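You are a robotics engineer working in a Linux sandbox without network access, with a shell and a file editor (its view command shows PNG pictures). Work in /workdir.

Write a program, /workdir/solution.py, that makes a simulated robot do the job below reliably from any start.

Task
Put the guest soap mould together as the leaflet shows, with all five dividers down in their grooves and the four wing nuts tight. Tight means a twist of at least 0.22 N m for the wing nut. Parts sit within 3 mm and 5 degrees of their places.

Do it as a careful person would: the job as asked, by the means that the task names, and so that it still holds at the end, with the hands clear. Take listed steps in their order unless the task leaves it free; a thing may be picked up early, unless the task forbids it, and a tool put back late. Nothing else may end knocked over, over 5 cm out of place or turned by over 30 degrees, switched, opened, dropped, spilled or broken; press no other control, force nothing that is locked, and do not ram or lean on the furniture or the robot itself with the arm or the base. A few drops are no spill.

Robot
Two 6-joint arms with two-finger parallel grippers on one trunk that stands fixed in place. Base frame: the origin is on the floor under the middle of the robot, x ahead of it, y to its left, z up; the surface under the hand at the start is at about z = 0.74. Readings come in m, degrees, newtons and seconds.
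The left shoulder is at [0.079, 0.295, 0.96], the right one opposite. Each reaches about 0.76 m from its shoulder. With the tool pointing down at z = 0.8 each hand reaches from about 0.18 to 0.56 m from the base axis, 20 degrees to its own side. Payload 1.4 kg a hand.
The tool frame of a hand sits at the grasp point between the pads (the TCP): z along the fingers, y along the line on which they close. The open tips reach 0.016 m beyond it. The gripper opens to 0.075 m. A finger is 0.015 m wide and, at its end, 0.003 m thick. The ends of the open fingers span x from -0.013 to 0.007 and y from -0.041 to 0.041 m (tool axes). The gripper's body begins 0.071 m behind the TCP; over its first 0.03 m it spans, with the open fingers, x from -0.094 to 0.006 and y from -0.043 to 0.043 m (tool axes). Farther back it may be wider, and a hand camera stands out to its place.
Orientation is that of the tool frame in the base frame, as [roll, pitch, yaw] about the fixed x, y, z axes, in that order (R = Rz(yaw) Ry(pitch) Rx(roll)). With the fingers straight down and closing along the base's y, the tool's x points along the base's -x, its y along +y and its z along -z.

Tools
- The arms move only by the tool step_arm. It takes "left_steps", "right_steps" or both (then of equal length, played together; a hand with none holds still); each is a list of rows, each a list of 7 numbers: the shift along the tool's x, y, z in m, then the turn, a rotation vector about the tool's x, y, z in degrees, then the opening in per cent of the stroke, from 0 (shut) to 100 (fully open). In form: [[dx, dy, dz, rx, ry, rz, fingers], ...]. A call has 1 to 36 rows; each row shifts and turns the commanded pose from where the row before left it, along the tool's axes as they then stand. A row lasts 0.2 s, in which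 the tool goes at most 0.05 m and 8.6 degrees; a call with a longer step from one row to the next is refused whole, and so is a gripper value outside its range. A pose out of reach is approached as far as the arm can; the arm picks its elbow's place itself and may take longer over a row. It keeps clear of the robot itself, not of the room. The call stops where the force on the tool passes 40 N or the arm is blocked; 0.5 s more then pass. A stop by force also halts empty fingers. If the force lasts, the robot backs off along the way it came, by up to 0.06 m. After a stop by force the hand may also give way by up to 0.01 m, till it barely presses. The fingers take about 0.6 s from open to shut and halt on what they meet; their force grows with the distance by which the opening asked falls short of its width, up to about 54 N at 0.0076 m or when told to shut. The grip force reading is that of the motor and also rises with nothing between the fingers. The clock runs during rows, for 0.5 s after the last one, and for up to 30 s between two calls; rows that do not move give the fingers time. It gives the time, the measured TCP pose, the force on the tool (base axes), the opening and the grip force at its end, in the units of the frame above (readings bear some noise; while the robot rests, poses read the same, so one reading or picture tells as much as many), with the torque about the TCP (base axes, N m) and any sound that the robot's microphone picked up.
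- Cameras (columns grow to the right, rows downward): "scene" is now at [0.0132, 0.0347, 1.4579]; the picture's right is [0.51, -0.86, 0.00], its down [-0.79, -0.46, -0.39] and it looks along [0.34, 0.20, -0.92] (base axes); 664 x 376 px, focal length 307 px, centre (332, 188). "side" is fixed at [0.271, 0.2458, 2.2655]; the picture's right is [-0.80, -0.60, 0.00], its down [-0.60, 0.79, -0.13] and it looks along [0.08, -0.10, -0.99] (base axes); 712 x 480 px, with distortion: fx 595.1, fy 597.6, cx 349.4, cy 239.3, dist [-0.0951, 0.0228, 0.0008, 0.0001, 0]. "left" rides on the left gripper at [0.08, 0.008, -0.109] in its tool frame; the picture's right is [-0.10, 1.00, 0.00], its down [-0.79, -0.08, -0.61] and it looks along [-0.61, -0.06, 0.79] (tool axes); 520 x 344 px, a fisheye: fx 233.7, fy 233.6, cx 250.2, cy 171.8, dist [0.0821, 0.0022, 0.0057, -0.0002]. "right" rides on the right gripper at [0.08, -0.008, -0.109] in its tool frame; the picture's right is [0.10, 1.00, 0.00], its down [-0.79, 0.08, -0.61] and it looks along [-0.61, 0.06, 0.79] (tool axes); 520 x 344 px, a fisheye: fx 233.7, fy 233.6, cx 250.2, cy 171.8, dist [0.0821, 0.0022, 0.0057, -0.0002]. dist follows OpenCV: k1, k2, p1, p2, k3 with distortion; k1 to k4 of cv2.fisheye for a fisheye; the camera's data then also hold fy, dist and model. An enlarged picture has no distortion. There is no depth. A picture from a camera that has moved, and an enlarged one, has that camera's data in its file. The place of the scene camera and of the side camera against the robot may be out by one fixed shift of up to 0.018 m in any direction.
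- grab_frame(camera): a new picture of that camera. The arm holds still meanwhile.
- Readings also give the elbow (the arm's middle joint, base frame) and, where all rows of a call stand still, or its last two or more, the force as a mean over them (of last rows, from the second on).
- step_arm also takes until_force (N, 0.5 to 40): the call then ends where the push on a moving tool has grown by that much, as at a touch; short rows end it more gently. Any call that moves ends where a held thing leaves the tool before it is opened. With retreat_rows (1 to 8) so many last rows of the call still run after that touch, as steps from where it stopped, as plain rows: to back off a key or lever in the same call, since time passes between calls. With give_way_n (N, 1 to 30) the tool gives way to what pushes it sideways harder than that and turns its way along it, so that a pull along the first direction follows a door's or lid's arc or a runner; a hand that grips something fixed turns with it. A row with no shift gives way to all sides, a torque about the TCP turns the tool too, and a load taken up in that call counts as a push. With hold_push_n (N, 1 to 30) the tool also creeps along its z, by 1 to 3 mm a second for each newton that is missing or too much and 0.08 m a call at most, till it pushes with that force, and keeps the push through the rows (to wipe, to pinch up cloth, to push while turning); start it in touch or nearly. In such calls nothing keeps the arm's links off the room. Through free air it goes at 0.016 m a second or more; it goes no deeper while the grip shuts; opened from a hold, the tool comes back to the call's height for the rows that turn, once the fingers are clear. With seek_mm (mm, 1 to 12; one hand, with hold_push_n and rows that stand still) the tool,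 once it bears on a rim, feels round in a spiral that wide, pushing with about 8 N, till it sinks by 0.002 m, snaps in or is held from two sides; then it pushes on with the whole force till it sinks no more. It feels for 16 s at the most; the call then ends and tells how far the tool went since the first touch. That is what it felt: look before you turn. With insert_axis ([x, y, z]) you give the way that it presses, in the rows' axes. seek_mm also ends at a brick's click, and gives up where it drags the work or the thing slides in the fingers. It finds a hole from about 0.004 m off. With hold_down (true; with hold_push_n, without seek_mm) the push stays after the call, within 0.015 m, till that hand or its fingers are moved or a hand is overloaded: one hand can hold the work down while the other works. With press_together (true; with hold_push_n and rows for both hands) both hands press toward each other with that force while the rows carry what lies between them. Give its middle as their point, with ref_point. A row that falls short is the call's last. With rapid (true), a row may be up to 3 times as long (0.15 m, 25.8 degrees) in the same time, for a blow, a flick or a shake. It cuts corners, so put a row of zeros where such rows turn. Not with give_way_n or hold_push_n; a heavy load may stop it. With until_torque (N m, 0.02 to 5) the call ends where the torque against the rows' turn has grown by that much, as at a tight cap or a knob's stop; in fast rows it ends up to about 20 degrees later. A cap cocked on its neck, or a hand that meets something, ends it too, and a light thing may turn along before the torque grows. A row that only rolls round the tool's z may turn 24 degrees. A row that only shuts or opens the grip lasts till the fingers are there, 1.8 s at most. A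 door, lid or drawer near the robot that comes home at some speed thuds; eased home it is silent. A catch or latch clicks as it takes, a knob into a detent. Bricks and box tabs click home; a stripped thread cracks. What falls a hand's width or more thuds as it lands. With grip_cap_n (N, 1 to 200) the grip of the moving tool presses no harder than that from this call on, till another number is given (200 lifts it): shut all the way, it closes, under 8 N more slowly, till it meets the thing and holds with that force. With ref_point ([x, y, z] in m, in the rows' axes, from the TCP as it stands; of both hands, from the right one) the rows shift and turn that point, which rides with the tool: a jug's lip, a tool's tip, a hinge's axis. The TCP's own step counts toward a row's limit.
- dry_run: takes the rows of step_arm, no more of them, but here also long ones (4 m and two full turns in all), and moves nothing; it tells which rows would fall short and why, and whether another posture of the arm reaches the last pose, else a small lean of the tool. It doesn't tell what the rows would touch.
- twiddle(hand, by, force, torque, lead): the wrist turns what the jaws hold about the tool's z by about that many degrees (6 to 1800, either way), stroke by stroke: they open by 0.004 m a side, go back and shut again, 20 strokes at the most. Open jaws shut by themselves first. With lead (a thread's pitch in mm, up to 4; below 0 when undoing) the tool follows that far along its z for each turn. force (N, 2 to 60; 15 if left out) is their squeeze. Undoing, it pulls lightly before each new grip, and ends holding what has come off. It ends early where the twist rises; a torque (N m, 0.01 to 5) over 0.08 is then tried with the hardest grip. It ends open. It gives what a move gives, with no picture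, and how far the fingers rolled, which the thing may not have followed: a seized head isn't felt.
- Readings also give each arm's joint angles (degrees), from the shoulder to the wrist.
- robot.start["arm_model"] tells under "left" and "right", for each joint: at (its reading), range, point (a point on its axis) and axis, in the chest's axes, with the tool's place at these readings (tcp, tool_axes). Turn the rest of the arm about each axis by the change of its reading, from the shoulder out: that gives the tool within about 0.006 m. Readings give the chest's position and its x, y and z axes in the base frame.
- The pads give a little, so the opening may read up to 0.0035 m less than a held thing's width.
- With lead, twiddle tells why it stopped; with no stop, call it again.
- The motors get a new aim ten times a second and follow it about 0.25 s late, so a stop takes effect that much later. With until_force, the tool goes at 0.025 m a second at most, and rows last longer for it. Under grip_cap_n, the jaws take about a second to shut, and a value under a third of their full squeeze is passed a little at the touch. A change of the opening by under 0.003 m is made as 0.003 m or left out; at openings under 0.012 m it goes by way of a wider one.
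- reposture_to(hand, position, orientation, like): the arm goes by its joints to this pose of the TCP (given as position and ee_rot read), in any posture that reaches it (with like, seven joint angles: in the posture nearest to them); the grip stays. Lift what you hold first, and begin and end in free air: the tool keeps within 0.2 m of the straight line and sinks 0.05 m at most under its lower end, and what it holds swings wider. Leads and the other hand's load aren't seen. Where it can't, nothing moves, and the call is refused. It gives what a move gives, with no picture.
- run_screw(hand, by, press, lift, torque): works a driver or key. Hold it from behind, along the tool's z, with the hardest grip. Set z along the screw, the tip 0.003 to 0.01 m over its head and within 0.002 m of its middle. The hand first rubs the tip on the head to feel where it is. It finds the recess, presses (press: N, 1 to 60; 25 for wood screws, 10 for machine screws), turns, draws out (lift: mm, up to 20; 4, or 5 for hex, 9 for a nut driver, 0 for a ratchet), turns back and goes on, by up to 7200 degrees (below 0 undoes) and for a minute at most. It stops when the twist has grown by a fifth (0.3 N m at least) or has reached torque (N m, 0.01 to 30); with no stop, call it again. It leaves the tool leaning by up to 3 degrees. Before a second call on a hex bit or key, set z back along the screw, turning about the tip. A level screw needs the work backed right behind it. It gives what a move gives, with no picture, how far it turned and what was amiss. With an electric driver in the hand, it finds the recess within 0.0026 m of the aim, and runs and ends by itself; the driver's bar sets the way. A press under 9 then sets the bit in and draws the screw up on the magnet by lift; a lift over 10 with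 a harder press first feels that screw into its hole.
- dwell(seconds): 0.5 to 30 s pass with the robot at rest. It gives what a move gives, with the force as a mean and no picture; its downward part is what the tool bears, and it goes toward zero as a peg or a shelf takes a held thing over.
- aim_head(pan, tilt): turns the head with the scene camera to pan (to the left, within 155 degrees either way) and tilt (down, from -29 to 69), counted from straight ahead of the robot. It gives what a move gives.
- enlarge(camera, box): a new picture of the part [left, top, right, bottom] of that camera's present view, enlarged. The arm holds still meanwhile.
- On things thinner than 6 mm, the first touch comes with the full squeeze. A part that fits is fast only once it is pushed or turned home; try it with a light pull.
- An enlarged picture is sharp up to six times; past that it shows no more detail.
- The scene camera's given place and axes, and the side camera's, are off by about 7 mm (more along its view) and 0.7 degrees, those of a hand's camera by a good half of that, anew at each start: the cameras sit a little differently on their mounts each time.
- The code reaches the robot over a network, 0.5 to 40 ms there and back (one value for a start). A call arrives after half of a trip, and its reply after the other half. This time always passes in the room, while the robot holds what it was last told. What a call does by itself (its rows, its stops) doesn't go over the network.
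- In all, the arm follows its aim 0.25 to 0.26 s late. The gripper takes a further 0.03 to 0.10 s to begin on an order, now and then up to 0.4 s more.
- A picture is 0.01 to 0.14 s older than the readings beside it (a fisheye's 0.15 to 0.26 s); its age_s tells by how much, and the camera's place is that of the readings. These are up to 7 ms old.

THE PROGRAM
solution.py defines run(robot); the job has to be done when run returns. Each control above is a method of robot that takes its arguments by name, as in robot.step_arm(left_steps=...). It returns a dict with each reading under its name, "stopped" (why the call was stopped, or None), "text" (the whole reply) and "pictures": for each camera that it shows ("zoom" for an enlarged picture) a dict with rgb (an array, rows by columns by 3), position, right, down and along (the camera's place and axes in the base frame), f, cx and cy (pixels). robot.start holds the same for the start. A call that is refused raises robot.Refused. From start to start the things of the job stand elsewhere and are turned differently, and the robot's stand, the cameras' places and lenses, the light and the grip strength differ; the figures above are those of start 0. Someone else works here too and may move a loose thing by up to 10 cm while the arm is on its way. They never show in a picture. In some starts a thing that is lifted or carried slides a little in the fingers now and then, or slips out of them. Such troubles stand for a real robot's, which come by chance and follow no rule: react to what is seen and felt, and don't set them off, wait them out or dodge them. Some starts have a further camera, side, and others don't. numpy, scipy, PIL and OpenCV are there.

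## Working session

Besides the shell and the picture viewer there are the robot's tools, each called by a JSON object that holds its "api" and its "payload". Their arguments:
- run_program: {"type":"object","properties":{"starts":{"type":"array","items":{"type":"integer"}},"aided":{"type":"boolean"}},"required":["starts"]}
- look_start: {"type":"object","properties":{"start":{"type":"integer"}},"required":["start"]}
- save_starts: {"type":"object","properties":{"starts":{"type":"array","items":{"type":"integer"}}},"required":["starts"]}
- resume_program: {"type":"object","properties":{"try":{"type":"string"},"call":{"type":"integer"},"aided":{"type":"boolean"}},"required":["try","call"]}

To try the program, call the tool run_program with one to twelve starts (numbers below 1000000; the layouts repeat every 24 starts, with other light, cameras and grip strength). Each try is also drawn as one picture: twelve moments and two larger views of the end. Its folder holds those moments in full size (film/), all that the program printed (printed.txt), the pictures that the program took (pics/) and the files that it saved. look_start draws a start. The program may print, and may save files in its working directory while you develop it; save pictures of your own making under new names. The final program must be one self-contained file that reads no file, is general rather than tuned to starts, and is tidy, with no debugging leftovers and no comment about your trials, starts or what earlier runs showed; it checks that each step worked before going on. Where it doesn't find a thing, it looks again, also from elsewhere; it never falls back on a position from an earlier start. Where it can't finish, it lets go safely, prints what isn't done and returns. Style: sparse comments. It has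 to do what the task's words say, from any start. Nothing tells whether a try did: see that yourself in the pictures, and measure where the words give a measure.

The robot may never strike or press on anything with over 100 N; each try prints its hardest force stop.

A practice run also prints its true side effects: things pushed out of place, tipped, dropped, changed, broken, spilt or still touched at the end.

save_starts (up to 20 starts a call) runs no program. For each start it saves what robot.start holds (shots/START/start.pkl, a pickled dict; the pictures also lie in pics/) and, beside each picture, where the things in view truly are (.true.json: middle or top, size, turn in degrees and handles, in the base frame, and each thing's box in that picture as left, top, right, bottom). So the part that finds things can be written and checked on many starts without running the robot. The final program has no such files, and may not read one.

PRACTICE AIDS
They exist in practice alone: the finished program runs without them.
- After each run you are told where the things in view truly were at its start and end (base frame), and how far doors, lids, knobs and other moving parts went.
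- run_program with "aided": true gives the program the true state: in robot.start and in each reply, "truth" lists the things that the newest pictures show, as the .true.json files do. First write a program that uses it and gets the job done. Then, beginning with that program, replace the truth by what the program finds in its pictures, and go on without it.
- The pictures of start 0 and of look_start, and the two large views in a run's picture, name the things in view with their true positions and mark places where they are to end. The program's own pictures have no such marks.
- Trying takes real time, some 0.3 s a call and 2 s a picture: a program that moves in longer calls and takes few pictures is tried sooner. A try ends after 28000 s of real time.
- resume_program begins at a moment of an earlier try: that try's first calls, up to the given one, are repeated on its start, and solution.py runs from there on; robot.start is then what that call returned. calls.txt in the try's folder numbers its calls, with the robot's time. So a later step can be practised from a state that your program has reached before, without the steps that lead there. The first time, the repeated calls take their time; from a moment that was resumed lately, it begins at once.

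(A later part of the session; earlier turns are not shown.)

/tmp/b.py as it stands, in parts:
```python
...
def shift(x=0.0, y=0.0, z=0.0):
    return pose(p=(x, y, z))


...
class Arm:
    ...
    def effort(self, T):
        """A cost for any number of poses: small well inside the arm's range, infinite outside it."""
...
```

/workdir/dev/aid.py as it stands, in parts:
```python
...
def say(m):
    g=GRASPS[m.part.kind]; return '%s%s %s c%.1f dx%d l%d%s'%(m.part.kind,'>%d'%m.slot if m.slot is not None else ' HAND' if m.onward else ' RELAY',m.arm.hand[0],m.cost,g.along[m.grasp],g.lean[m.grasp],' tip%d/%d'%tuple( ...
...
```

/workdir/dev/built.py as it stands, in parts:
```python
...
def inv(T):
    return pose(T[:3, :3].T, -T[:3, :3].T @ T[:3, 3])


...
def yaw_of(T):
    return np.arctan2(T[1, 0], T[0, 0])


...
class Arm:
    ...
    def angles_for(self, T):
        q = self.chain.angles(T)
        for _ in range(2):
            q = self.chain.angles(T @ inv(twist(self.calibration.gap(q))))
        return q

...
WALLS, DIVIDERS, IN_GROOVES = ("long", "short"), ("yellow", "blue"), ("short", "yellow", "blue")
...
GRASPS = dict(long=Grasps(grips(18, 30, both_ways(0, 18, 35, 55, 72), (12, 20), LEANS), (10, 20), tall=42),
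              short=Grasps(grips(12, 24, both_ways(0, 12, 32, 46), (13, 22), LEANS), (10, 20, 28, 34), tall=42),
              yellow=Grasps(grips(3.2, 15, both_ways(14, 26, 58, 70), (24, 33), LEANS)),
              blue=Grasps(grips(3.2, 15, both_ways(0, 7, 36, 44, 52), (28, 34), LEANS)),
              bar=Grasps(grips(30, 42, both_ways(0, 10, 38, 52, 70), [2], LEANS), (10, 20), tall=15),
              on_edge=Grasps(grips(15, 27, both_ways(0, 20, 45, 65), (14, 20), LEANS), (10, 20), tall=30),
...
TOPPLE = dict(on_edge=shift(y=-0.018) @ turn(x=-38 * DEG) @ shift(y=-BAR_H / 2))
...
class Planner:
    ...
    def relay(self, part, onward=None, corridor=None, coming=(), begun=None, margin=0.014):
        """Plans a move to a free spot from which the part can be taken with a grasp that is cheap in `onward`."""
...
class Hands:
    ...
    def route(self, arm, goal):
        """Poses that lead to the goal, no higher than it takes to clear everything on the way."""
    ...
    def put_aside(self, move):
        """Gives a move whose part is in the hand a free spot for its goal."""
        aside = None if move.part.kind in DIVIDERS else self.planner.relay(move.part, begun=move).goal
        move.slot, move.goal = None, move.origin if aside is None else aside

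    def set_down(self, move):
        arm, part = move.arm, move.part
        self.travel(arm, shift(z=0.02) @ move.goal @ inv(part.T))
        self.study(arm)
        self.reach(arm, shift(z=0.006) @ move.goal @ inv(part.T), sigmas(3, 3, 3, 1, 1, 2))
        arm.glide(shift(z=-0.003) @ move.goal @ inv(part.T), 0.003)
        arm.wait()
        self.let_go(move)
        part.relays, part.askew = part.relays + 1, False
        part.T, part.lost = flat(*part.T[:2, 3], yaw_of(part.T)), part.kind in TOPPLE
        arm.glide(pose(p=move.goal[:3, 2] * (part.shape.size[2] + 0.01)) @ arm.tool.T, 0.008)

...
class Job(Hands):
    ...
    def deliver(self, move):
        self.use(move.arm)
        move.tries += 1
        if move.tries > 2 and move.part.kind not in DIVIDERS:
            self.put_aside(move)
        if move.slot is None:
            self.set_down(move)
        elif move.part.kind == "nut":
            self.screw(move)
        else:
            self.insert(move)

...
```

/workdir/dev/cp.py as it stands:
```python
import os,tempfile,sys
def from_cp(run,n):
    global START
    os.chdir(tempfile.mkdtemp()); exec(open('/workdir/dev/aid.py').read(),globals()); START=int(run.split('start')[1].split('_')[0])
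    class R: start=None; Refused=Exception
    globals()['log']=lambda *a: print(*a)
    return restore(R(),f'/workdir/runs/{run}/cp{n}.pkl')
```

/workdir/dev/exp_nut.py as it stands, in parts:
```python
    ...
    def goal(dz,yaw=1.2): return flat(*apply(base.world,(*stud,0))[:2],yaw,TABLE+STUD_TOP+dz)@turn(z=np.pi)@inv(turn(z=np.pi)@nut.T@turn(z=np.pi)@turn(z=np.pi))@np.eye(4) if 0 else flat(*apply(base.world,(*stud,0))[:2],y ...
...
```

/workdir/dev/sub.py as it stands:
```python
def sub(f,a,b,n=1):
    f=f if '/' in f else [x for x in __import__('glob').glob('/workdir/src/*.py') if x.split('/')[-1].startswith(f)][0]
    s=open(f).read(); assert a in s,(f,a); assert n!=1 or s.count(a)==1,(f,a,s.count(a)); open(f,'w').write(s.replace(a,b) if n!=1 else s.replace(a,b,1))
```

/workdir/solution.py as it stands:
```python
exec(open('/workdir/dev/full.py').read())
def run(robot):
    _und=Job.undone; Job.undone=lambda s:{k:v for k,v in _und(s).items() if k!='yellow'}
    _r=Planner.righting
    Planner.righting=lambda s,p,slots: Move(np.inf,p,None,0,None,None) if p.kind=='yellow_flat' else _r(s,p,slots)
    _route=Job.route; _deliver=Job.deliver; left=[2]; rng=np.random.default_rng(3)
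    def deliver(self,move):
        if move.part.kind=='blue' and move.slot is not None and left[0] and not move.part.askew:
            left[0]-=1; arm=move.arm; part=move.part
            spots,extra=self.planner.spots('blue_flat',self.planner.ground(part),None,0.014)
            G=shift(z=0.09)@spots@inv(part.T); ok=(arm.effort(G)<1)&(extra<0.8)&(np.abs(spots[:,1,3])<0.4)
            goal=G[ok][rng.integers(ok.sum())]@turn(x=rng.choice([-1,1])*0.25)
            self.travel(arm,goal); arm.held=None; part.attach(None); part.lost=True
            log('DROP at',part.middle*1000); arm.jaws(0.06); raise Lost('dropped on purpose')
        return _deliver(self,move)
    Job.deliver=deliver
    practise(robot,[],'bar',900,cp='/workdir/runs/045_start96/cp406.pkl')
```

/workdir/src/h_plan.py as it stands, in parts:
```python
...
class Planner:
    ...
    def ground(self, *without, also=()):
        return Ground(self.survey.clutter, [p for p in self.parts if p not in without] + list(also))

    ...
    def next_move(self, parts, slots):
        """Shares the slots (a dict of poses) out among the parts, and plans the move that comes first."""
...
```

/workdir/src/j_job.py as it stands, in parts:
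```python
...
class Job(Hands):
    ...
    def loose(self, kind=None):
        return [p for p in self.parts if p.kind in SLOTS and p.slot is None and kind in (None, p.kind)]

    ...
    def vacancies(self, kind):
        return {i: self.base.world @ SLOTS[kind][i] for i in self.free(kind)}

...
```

```bash
cd /workdir && cat > /tmp/q.py <<'E'
exec(open('/workdir/dev/cp.py').read())
job=from_cp('045_start96',406); part=job.eyes.of('blue')[0]
spots,extra=job.planner.spots('blue_flat',job.planner.ground(part),None,0.014)
m=job.planner.next_move(job.loose('blue'),job.vacancies('blue')); print(say(m))
G=shift(z=0.09)@spots@GRASPS['blue'].poses[m.grasp]
for a in job.arms:
    ok=a.effort(G)<3; print(a.hand,ok.sum(),np.unique((spots[ok][:,:2,3]*20).round()/20,axis=0).tolist(), extra[ok].min() if ok.any() else None)
E
python3 /tmp/q.py
```

```text
blue>1 r c0.7 dx-7 l-10
left 3298 [[0.2, 0.3], [0.2, 0.35], [0.2, 0.4], [0.2, 0.45], [0.2, 0.5], [0.2, 0.55], [0.2, 0.6], [0.25, 0.25], [0.25, 0.3], [0.25, 0.35], [0.25, 0.4], [0.25, 0.45], [0.25, 0.5], [0.25, 0.55], [0.25, 0.6], [0.3, 0.3], [0.3, 0.35], [0.3, 0.4], [0.3, 0.45], [0.3, 0.5], [0.3, 0.55], [0.35, 0.3], [0.35, 0.35], [0.35, 0.4], [0.35, 0.45], [0.35, 0.5], [0.4, 0.3], [0.4, 0.35], [0.4, 0.4], [0.4, 0.45], [0.4, 0.5], [0.45, 0.2], [0.45, 0.25], [0.45, 0.3], [0.45, 0.35], [0.45, 0.4], [0.45, 0.45], [0.45, 0.5], [0.45, 0.55], [0.5, 0.1], [0.5, 0.15], [0.5, 0.2], [0.5, 0.25], [0.5, 0.3], [0.5, 0.4], [0.5, 0.45], [0.55, 0.15], [0.55, 0.2], [0.55, 0.25], [0.55, 0.4], [0.55, 0.45]] 0.0
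right 0 [] None
```

```bash
cd /workdir && cat >> /tmp/q.py <<'E'
job.planner.failures['blue'][1]+=20
m=job.planner.next_move(job.loose('blue'),job.vacancies('blue')); print(say(m))
E
python3 /tmp/q.py | tail -1
```

```text
blue>1 l c3.0 dx36 l-34
```

```bash
cd /workdir && python3 - <<'E'
s=open('solution.py').read()
s=s.replace("    Job.deliver=deliver\n","""    Job.deliver=deliver
    _next=Planner.next_move
    def nxt(s,parts,slots):
        s.failures['blue'][1]=20*bool(left[0]); return _next(s,parts,slots)
    Planner.next_move=nxt
    _r2=Planner.righting
    def rr(s,p,slots):
        s.failures['blue'][1]=0; return _r2(s,p,slots)
    Planner.righting=rr
""").replace("ok=(arm.effort(G)<1)&(extra<0.8)&(np.abs(spots[:,1,3])<0.4)","ok=(arm.effort(G)<2)&(extra<0.8)&(np.abs(spots[:,1,3])<0.36)")
open('solution.py','w').write(s)
E
```

```text
(no output)
```

{"api": "resume_program", "payload": {"try": "runs/045_start96", "call": 406, "aided": true}}

```text
start 96: the program ran to its end; ended at 1418 s after 332 calls; force stops 0; side effects: gm cross0 is still touched; picture: runs/049_start96/film.png
truly, at the start (base frame, m): mould base middle [0.442, 0.121, 0.783], turned -95.0 degrees; long mould wall middle [0.577, 0.408, 0.761], turned 26.0 degrees; short mould wall middle [0.306, 0.439, 0.761], turned -172.0 degrees; clamp bar middle [0.252, 0.156, 0.747], turned -87.0 degrees; long mould wall middle [0.32, 0.311, 0.761], turned 173.0 degrees; short mould wall middle [0.288, 0.5, 0.761], turned 3.0 degrees; clamp bar middle [0.307, 0.13, 0.747], turned -89.0 degrees; long divider middle [0.501, -0.039, 0.771], turned -1.0 degrees; long divider middle [0.5, -0.074, 0.771], turned -1.0 degrees; short divider middle [0.5, -0.109, 0.771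], turned -1.0 degrees; short divider middle [0.499, -0.144, 0.771], turned -1.0 degrees; short divider middle [0.499, -0.179, 0.771], turned -1.0 degrees; wing nut middle [0.361, -0.067, 0.749], turned 155.0 degrees; wing nut middle [0.355, -0.139, 0.749], turned -99.0 degrees; wing nut middle [0.581, 0.019, 0.749], turned -132.0 degrees; wing nut middle [0.294, -0.086, 0.749], turned -4.0 degrees
truly, at the end (base frame, m): mould base middle [0.362, 0.1, 0.783], turned -74.0 degrees; long mould wall middle [0.292, 0.08, 0.781], turned -74.0 degrees; short mould wall middle [0.336, 0.188, 0.781], turned -164.0 degrees; clamp bar middle [0.329, -0.199, 0.747], turned 165.0 degrees; long mould wall middle [0.432, 0.12, 0.781], turned 106.0 degrees; short mould wall middle [0.387, 0.012, 0.781], turned 16.0 degrees; clamp bar middle [0.603, 0.352, 0.747], turned 30.0 degrees; long divider middle [0.341, 0.094, 0.785], turned 106.0 degrees; long divider middle [0.295, -0.067, 0.75], turned -2.0 degrees; short divider middle [0.369, 0.056, 0.845], turned 15.0 degrees; short divider middle [0.499, -0.144, 0.771], turned -1.0 degrees; short divider middle [0.498, -0.179, 0.771], turned -1.0 degrees; wing nut middle [0.39, -0.1, 0.749], turned -100.0 degrees; wing nut middle [0.355, -0.139, 0.749], turned -99.0 degrees; wing nut middle [0.581, 0.019, 0.749], turned -132.0 degrees; wing nut middle [0.283, -0.089, 0.752], turned -69.0 degrees
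```

```bash
cd /workdir && grep -v " try \| find \|  \. \|confirm\|review\| reach " runs/049_start96/log.txt | cut -c1-170 | head -120
```

```text
   0  406 checkpoint
   0  406 MOVE blue>1 l c3.0 dx36 l-34
  31  415 took blue [ 1.17  0.    0.05  0.   -0.19 -0.  ] width 0.002 54.2
  34  417   reference [-0.88 -0.3  -0.   -0.16 -0.13 -0.11]
  48  419 DROP at [235.74 355.15 855.17]
  49  420   ! sound ['heard: thud']
  49  420 TROUBLE dropped on purpose
  72  434 STOCK ['blue', 'nut'] [('bar', [0.322, -0.19]), ('bar', [0.588, 0.363]), ('nut', [0.347, -0.128]), ('nut', [0.571, 0.031]), ('nut', [0.381, -0.09])]
 107  443    carved 3455
 123  443 HUNTED blue_flat [259.52 344.23 741.6 ] [0. 0. 1.] [-0.19  0.46 -0.93  0.3   0.1  90.    0.  ]
 157  455 STOCK ['nut'] [('bar', [0.322, -0.19]), ('bar', [0.589, 0.363]), ('nut', [0.347, -0.128]), ('nut', [0.571, 0.032]), ('nut', [0.382, -0.09])]
 175  466 STOCK ['nut'] [('bar', [0.322, -0.19]), ('bar', [0.589, 0.363]), ('nut', [0.347, -0.128]), ('nut', [0.571, 0.031]), ('nut', [0.382, -0.09])]
 189  477 STOCK ['nut'] [('bar', [0.322, -0.19]), ('bar', [0.588, 0.363]), ('nut', [0.346, -0.129]), ('nut', [0.571, 0.031]), ('nut', [0.381, -0.09])]
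 189  477   truth [('long divider', [0.295, -0.067, 0.75], -2.0, 110, [0.74, 0.76]), ('short divider', [0.272, 0.335, 0.741], 67.0, 90, [0.74, 0.743]), ('wing nut', [0.28
 189  477 checkpoint
 195  477 MOVE blue_flat HAND l c2.7 dx-7 l0
 220  486 took blue_flat [ 1.08 -0.    1.01 -0.    0.31  0.  ] width 0.0488 53.3
 241  491   study [ 0.26 -0.2  -2.  ] across 0.77/82
 241  491   TRUE-model blue_flat before [ 0.6 -0.7  1.   0.1  0.1 33.  57.5] after [ 0.2 -0.5  0.9  0.2 -0.4 33.  57.4]
 261  495   offered [ 0.21  1.07 -0.53 -0.01  0.45 -0.52] [-0.54 -0.26  1.05 -0.54  0.12 33.   32.55]
 267  498   offered [ 0.05  0.95 -0.43 -0.21  0.39 -0.45] [-0.92 -0.4   0.94 -0.61  0.03 33.   32.35]
 274  500 took blue [-0.65 -0.    1.12  0.    0.14  0.  ] width 0.0023 54.4
 277  502   reference [ 0.66 -0.   -0.    0.15 -0.11  0.01]
 319  511   study [0. 0. 0.] across 0.99/85
 319  511   TRUE-model blue before [-1.5 -0.9  1.5  3.   1.   5.   5.6] after [-1.8 -1.1  1.5  2.6  1.6  5.   5.1]
 339  515   on ledge [ 0.26 -0.55  1.88 -0.06  0.1  -0.12] [0.  0.  1.1]
 345  518 took blue [-1.2  -0.   -0.68  0.   -0.27  0.  ] width 0.002 53.8
 348  520   reference [ 5.74 -0.01  0.02  0.02  2.49  0.02]
 364  525   study [0. 0. 0.] across 0.20/15
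 364  525   TRUE-model blue before [  3.5   0.2  -7.9 -39.2  22.6  40.    5.2] after [  2.9   0.2  -7.9 -38.9  22.5  40.    5.4]
 380  528   over slots [-11.33   0.48  -0.1   47.07  67.33]
 390  529   dipped [-9.52  1.81  1.44 37.34 55.9 ] [-1.  -1.2  4.2]
 397  530   shaken [-7.74  1.99  1.18 37.63 55.28] [ 0.1 -0.5  1.4]
 415  531   lowered [-2.35 -0.71 -0.93 40.18 47.69] [-2.5  0.   6.4]
 430  532   swept [-2.8   0.04 -0.02 41.35 42.56] [-1.3  0.3  4. ]
 443  537   study [0. 0. 0.] across 0.20/15
 443  537   TRUE-model blue before [  3.6  -0.6  -8.2 -38.4  22.3  40.    5.2] after [  3.1  -0.6  -8.1 -38.2  22.2  40.    5.4]
 458  540   on ledge [ 1.56  2.24  2.51  0.4  -0.46  0.06] [-0.1  0.7  0.3]
 465  543 took blue [ 0.66  0.   -0.44 -0.   -0.29  0.  ] width 0.0023 53.8
 467  545   reference [ 4.22  0.01 -0.   -0.02  0.38 -0.05]
 482  550   SLID [-0. -0.  3.  0.  0.  0.]
 484  550   study [-0.  3.  0.] across 0.20/17
 484  550   TRUE-model blue before [  2.9  -1.   -8.8 -42.   23.7  44.    5.2] after [  2.3  -0.9  -8.9 -41.6  23.3  44.    5.6]
 488  551   over slots [-11.39   0.58   0.15  50.94  71.48]
 499  552   dipped [-9.91  2.54  2.02 39.02 58.59] [-0.1  0.5  6.7]
 506  553   shaken [-7.86  2.01  1.63 39.77 58.37] [0.4 1.  2.8]
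 524  554   lowered [-1.9   0.38 -0.4  42.41 49.87] [-1.4  0.5  5.9]
 537  555   swept [-0.91  0.91  1.38 43.88 44.38] [-0.6 -0.2  5.6]
 549  560   study [0. 0. 0.] across 0.24/20
 549  560   TRUE-model blue before [  1.7   0.3  -8.4 -41.5  24.2  43.    5.2] after [  1.2   0.2  -8.4 -41.2  24.1  43.    5.4]
 563  563   on ledge [ 1.8   1.32  3.23  0.24 -0.31 -0.07] [-0.2 -0.2  1.2]
 570  566 took blue [-0.84  0.   -1.89 -0.   -0.36 -0.  ] width 0.002 54.0
 572  568   reference [ 3.06  0.01  0.01 -0.01  1.86 -0.03]
 586  573   study [0. 0. 0.] across 0.25/21
 586  573   TRUE-model blue before [  3.   -0.2  -9.3 -41.6  22.3  43.    5.1] after [  2.8  -0.2  -9.2 -41.7  22.5  43.    5. ]
 594  575   over slots [-11.98   0.02  -0.32  49.04  71.29]
 605  576   dipped [-9.11  0.94  0.72 38.67 59.27] [0.  0.4 8.9]
 611  577   shaken [-8.73  0.89  0.45 39.28 58.91] [-1.7 -1.9  2.1]
 629  578   lowered [-1.77 -1.69 -2.16 42.37 50.01] [-1.  -0.1  6.8]
 644  579   swept [-1.55 -1.12 -0.84 44.13 44.46] [-1.6 -0.9  4.8]
 657  584   study [0. 2. 0.] across 0.26/22
 657  584   TRUE-model blue before [  3.   -0.6  -8.9 -42.2  22.6  43.    5.2] after [  2.5  -0.6  -8.9 -41.9  22.4  43.    5.4]
 669  587   on ledge [ 3.61  1.9   3.07  0.5  -0.59 -0.16] [1.2 0.4 0.7]
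 676  590 took blue [-0.04  0.   -1.03 -0.   -0.37 -0.  ] width 0.002 53.9
 678  592   reference [ 5.75  0.02  0.02 -0.03  2.07 -0.06]
 693  597   study [0. 0. 0.] across 0.23/18
 693  597   TRUE-model blue before [ -1.3  -0.6  -9.2 -41.3  22.9  42.    5. ] after [ -1.7  -0.6  -9.2 -41.1  22.8  42.    5.1]
 702  599   over slots [-12.67   0.9    0.75  48.19  71.96]
 714  600   dipped [-12.18   0.98   0.61  36.93  59.93] [-0.5  1.   9.8]
 720  601   shaken [-11.43   0.58   0.47  37.69  59.56] [-1.1 -0.6  3.7]
 738  602   lowered [-0.3  -0.1  -0.82 42.14 49.22] [-1.   0.8  6.2]
 753  603   swept [ 2.21  0.25  0.57 44.09 42.86] [-1.   1.3  4.3]
 758  605 TROUBLE the short divider does not go in
 790  618 STOCK ['nut'] [('bar', [0.322, -0.19]), ('bar', [0.59, 0.363]), ('nut', [0.346, -0.128]), ('nut', [0.572, 0.031]), ('nut', [0.381, -0.09])]
 810  629 STOCK ['nut'] [('bar', [0.322, -0.19]), ('bar', [0.59, 0.363]), ('nut', [0.572, 0.031]), ('nut', [0.347, -0.129]), ('nut', [0.381, -0.09])]
 832  640 STOCK ['nut'] [('bar', [0.322, -0.19]), ('bar', [0.59, 0.364]), ('nut', [0.346, -0.128]), ('nut', [0.572, 0.03]), ('nut', [0.381, -0.09])]
 854  651 STOCK ['nut'] [('bar', [0.322, -0.19]), ('bar', [0.59, 0.364]), ('nut', [0.346, -0.129]), ('nut', [0.572, 0.031]), ('nut', [0.381, -0.09])]
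 854  651   truth [('long divider', [0.295, -0.067, 0.75], -2.0, 110, [0.74, 0.76]), ('short divider', [0.136, -0.553, 0.966], -68.0, 59, [0.896, 1.036]), ('wing nut', [0
 883  655   study [0. 2. 0.] across 0.22/17
 883  655   TRUE-model blue before [ -2.   -0.3  -8.5 -41.7  23.6  42.    5. ] after [ -2.5  -0.3  -8.5 -41.4  23.5  42.    5.1]
 895  658   on ledge [ 3.84  3.39  5.04  0.62 -0.96 -0.14] [ 1.  -1.   2.7]
 901  661 took blue [-0.35  0.   -0.99 -0.   -0.21 -0.  ] width 0.002 53.9
 904  663   reference [ 3.54 -0.01  0.01  0.02 -1.54  0.05]
 918  668   SLID [ 4.6  0.  10.1  0.  -8.   0. ]
 919  668   study [ 4.6 10.1 -8. ] across 0.13/12
 919  668   TRUE-model blue before [  2.9  -0.5 -11.4 -48.7  24.2  52.    5.1] after [  2.9  -0.6 -11.4 -48.7  24.2  52.    5.1]
 924  669   over slots [-11.06   0.6   -0.01  49.09  68.02]
 936  670   dipped [-9.84  1.98  1.82 44.71 62.09] [-1.3  0.3  9.5]
 941  671   shaken [-8.88  1.43  1.27 45.6  62.52] [-0.8 -0.3  4.7]
 952  676   study [0. 0. 0.] across 0.13/12
 952  676   TRUE-model blue before [  3.2  -0.3 -11.5 -48.7  24.9  52.    5.3] after [  3.1  -0.3 -11.5 -48.7  25.   52.    5.3]
 963  679   on ledge [ 4.31  2.68  3.21  0.5  -0.84 -0.06] [-0.5 -1.1  1.5]
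 968  682 took blue [-1.19  0.   -0.86 -0.   -0.26 -0.  ] width 0.0023 54.0
 971  684   reference [ 3.8   0.03  0.03 -0.05 -1.85 -0.1 ]
 983  689   SLID [ 5.66  0.   10.    0.   -8.    0.  ]
 984  689   study [ 5.66 10.   -8.  ] across 0.13/12
 984  689   TRUE-model blue before [  2.4  -0.  -11.5 -47.7  25.   52.    5.2] after [  2.3   0.  -11.4 -47.7  25.1  52.    5.2]
 995  691   over slots [-10.79   0.11  -0.13  50.2   71.06]
1006  692   dipped [-11.37   1.39   0.34  43.93  63.57] [-2.7 -3.3  7.2]
1012  693   shaken [-10.54   0.86   0.46  44.62  63.78] [-0.6  0.7  5.9]
1025  698   study [0. 0. 0.] across 0.13/12
1025  698   TRUE-model blue before [  2.1  -0.  -11.4 -48.6  25.3  52.    5.2] after [  2.   -0.  -11.3 -48.6  25.4  52.    5.1]
1037  701   on ledge [ 4.18  2.87  4.76  0.87 -1.18  0.03] [0.5 0.5 1.8]
1043  704 took blue [ 0.12  0.   -2.01 -0.   -0.49  0.  ] width 0.002 54.2
1045  706   reference [ 3.52  0.04  0.01 -0.06 -1.58 -0.13]
1061  711   study [0. 0. 0.] across 0.13/12
1061  711   TRUE-model blue before [  2.9   0.3 -11.3 -47.4  25.   52.    5.3] after [  2.8   0.3 -11.3 -47.5  25.2  52.    5.2]
1066  712   over slots [-12.    -0.2   -0.48  50.36  71.93]
1079  713   dipped [-11.63   2.07   1.24  43.74  64.38] [-0.4 -0.1 10.6]
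1085  714   shaken [-10.43   0.99   0.26  44.43  64.76] [-1.9 -2.7  3.2]
1096  719   study [0. 0. 0.] across 0.13/12
1096  719   TRUE-model blue before [  3.1  -0.3 -11.2 -47.5  25.2  52.    5.2] after [  3.   -0.3 -11.2 -47.5  25.3  52.    5.2]
1111  722   on ledge [ 4.82  2.25  4.15  0.56 -0.88 -0.09] [-0.5  0.   1.3]
1118  725 took blue [-1.74  0.   -1.29 -0.   -0.15  0.  ] width 0.002 54.1
1120  727   reference [ 3.49  0.02  0.03 -0.03 -1.99 -0.05]
1135  732   study [0. 0. 0.] across 0.13/12
1135  732   TRUE-model blue before [  2.4  -0.7 -10.8 -48.2  25.8  52.    5.1] after [  2.2  -0.7 -10.8 -48.1  25.9  52.    5.1]
1144  734   over slots [-13.01  -0.36  -0.47  47.63  71.61]
1154  735   dipped [-12.84   1.11   0.22  42.87  65.16] [-0.5  0.7  9.9]
1161  736   shaken [-11.71   0.24   0.15  43.63  65.37] [-1.1  0.4  7.3]
```

```bash
cd /workdir && cat src/i_mate.py
```

```text
ON_STUDS = ("long", "bar")
BACK = 10.5


class Mating:
    """Steers a held part over its slot.

    A stance is, in mm: the shift toward the end away from the camera, then the sideways shift of that end and of the
    near end, then the heights of their lower corners.
    """

    def __init__(self, eyes, move):
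        self.eyes, self.arm, self.part, self.kind, self.slot = eyes, move.arm, move.part, move.part.kind, move.slot
        self.base, self.length = eyes.of("base")[0], self.part.shape.size[0]
        self.way = turn(z=np.pi * round(yaw_of(inv(self.base.world @ SLOTS[self.kind][self.slot]) @ move.goal) / np.pi))
        self.far = -np.sign(apply(inv(self.part.T), self.arm.camera.T[:3, 3])[0])
        self.entry, self.bias = ENTRY[self.kind] / MM, 0.0

    def seat(self):
        """Where the part belongs, going by where the walls that hold its ends have come to stand."""
        T = SLOTS[self.kind][self.slot]
        hosts = [p for p in self.eyes.of(dict(short="long", yellow="short", blue="long").get(self.kind)) if p.slot is not None]
        if len(hosts) == 2:
            ends = apply(T, np.outer((-0.5, 0.5), (self.length, 0, 0))) + WALL_H * UP
            for end in ends:
                host = min(hosts, key=lambda p: np.linalg.norm(p.T[:3, 3] - end))
                end[:] = apply(host.T @ inv(host.nominal), end)
            T = flat(*ends.mean(0)[:2], np.arctan2(*(ends[1] - ends[0])[1::-1]), T[2, 3])
        return self.base.world @ T @ self.way

    def aim(self, *stance):
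        x, far_y, near_y, far_z, near_z = np.add(stance, (0, self.bias, self.bias, 0, 0)) * MM
        slant = turn(0, self.far * (near_z - far_z) / self.length, self.far * (far_y - near_y) / self.length)
        return self.seat() @ shift(self.far * x, (far_y + near_y) / 2, (far_z + near_z) / 2) @ slant @ inv(self.part.T)

    def stance(self):
        ends = apply(inv(self.seat()) @ self.part.world, np.outer((0.5, -0.5), (self.far * self.length, 0, 0))) / MM
        return np.r_[self.far * ends[:, 0].mean(), ends[:, 1], ends[:, 2]]

    def steer(self, *legs):
        """Each leg is a stance and the number of rows to get there."""
        stances = [self.stance()]
        for *stance, rows in legs:
            stances += list(np.linspace(stances[-1], stance, rows + 1)[1:])
        return self.arm.run(self.arm.track([self.aim(*stance) for stance in stances[1:]]))

    def over(self, height):
        return self.aim(0, 0, 0, height, height)

    def hover(self):
        if self.kind in ON_STUDS:
            return self.over(self.entry + 18)
        return self.aim(-BACK, 0, 0, self.entry + 15, self.entry + 27)

    def ledge(self):
        """A place near its slot where a divider stands level: on a long wall, or across the long dividers."""
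        if self.kind == "yellow":
            places = [self.base.world @ flat(0, k * STUD_Y, 0, PLATE + WALL_H) @ self.way for k in (-1, 1)]
        else:
            places = [self.seat() @ shift(-self.far * BACK * MM, k * CELL_X / 2, ENTRY["blue"]) for k in (-1, 1)]
        return min(places, key=lambda T: min(self.arm.effort(T @ inv(self.part.T)), 9) + 30 * np.linalg.norm((T - self.seat())[:3, 3]))

    def onto_studs(self):
        above, below = self.over(self.entry + 4), self.entry - 9
        self.arm.glide(above, 0.003)
        self.arm.settle(above, sigmas(1, 1, 2.5, 0.8, 0.5, 0.4), 4)
        log("  above", self.stance())
        self.steer((0, 0, 0, below, below, 5))
        for size in (2.2, 3):
            log("  pressed", self.stance(), self.arm.force)
            if self.stance()[3:].max() < self.entry - 4.5:
                return True
            self.arm.shake(self.over(below), size)
        return self.stance()[3:].max() < self.entry - 4.5

    def into_slots(self, x, far, near):
        """Zigzags down to a slanting stance, so that the lower edge finds the slots of the long dividers."""
        rise = self.entry + 3 - np.interp(0.25, (0, 1), (far, near))
        above = self.aim(x, 0, 0, far + rise, near + rise)
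        self.arm.glide(above, 0.003)
        self.arm.settle(above, sigmas(2.5, 0.9, 2.5, 1.5, 1.5, 0.6), 3)
        log("  over slots", self.stance())
        zigzag = (0, 4, 2), (2, 6, 2), (-2.4, 7.5, 5), (2.4, 9.5, 5), (-1.2, 13, 4)
        self.steer(*[(x, y, y, far + rise - sunk, near + rise - sunk, rows) for y, sunk, rows in zigzag], (x, 0, 0, far, near, 3))

    def into_grooves(self, attempt):
        """The far end dips into the mould and feels along the wall for its groove; then the near end comes down."""
        top, push, wide = WALL_H / MM, 4 + 0.7 * attempt, 4.5 + 0.7 * attempt
        low, high = top - 12.5 - 2.5 * attempt, top + 7 - attempt
        sweep = ((0.55 * wide, 2), (-wide, 6), (wide, 7), (0, 3))
        dip = (-BACK - attempt, 0, 0, low, high)
        if self.kind == "blue":
            follow, sunk = -1, top - 16
            self.into_slots(dip[0], low, high)
        else:
            follow, sunk = 1, top - 10
            self.steer((*dip, 7))
        log("  dipped", self.stance(), self.arm.force)
        if self.stance()[3] > low + 3 or abs(self.stance()[1]) > 2.2:
            self.arm.shake(self.aim(*dip))
            log("  shaken", self.stance(), self.arm.force)
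            if self.stance()[3] > top:
                return False
        self.steer((push, 0, 0, low, high, 5), *[(push, y, follow * y, low, high, rows) for y, rows in sweep], (push, 0, 0, sunk, top - 10, 7))
        log("  lowered", self.stance(), self.arm.force)
        if self.stance()[4] > top - 6.5:
            self.steer(*[(push, 0, y, sunk, top - 10, rows) for y, rows in sweep], (1.5, 0, 0, top - 12, top - 12, 2))
            log("  swept", self.stance(), self.arm.force)
        return self.stance()[3:].max() < top - 5

    def enter(self, attempt):
        return (self.onto_studs() if self.kind in ON_STUDS else self.into_grooves(attempt)) and self.press_home(attempt)

    def press_home(self, attempt):
        """Goes down in stages, so that a jam is felt before it is forced, and shakes the part where it sticks."""
        height, stage, jams, self.bias = self.stance()[3:].mean(), 11, 0, 0.0
        while jams < 3:
            goal = height - stage if height > stage + 2 else -3.5
            self.steer((0, 0, 0, goal, goal, 1 + int((height - goal) / 5)))
            if goal < 0 or self.stance()[3:].mean() > goal + 4.5:
                self.arm.shake(self.over(goal - 2 * jams * (goal < 0)), 2.1 + 0.3 * jams)
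            height = self.stance()[3:].mean()
            log("  down", self.stance(), self.arm.force)
            if self.stance()[3:].max() < 2 and goal < -2.5 or abs(self.stance()[0]) > 6.5:
                break
            jams, stage = (jams + 1, 11) if height > goal + 4.5 else (jams, 16)
        self.arm.run([self.arm.q] * 2)
        return height < (7 if attempt == 0 or self.kind in IN_GROOVES else 18)

    def withdraw(self):
        """Comes up for another attempt, which will lean against the way that the soft arm swerved in this one."""
        *place, far, near = self.stance()
        if self.kind in IN_GROOVES:
            self.bias = np.clip(self.bias - 0.4 * np.mean(place[1:]), -1.5, 1.5)
        lift = max(self.entry + 6 - min(far, near), 0)
        self.steer((*np.clip(place, -2, 2), far + lift, near + lift, 1 + int(lift / 6)))
        self.arm.glide(self.hover(), 0.005)
```

```bash
cd /workdir && cat > /tmp/e11.py <<'E'
exec(open('/workdir/dev/sub.py').read())
sub('j_j','''        if move.tries > 2 and move.part.kind not in DIVIDERS:''','''        if move.tries > 2:''')
sub('i_h','''        aside = None if move.part.kind in DIVIDERS else self.planner.relay(move.part, begun=move).goal
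''','''        aside = self.planner.relay(move.part, begun=move, margin=0.04 if move.part.kind in DIVIDERS else 0.014).goal
''')
sub('i_h','''yaw_of(part.T)), part.kind in TOPPLE
''','''yaw_of(part.T)), part.kind in (*TOPPLE, *DIVIDERS)
''')
E
python3 /tmp/e11.py; cat > /tmp/q.py <<'E'
exec(open('/workdir/dev/cp.py').read())
for run,n,kind in (('045_start100',315,'yellow'),('045_start100',374,'blue'),('045_start96',406,'blue')):
    job=from_cp(run,n)
    m=job.planner.next_move(job.loose(kind),job.vacancies(kind)); arm,part=m.arm,m.part; print(say(m))
    arm.tool.T=shift(z=0.07)@m.goal@GRASPS[kind].poses[m.grasp]; arm.q=arm.angles_for(arm.tool.T)
    part.parent,part.T,arm.held=arm.tool,inv(GRASPS[kind].poses[m.grasp]),part
    t=time.time(); job.put_aside(m); print(m.goal[:3,3],m.origin[:3,3],time.time()-t); print(len(job.route(arm,shift(z=0.02)@m.goal@inv(part.T))))
E
python3 /tmp/q.py; rm -rf src_050; cp -r src src_050; python3 dev/build.py && cp dev/built.py solution.py && python3 -c "
import ast,sys
s=open('/workdir/solution.py').read(); ast.parse(s); print(len(s.split('\n')))
exec(s); print('ok')"; grep -n "log(\|dump(\|true_error\|checkpoint\|# dev\|say(" solution.py | head; python3 -m pyflakes solution.py 2>&1 | head
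```

```text
yellow>1 r c0.5 dx26 l-18
[0.26 0.17 0.74] [ 0.49 -0.09  0.75] 3.3015191555023193
29
blue>1 r c1.5 dx0 l-18
[ 0.35 -0.15  0.74] [ 0.47 -0.19  0.75] 3.9930503368377686
39
blue>1 r c0.7 dx-7 l-10
[ 0.31 -0.15  0.74] [ 0.49 -0.1   0.75] 2.9457437992095947
30
never used: ['WHITE']
undefined: set() lines 2722 longest 155
2723
ok
360:    v = np.log(rgb + 4.0)
718:            light = np.median(np.log(view.pictures[0].sample(uv).sum(-1) + 30), -1)
739:        rgb = np.log(picture.sample(uv) + 10)
python3.13: No module named pyflakes
```

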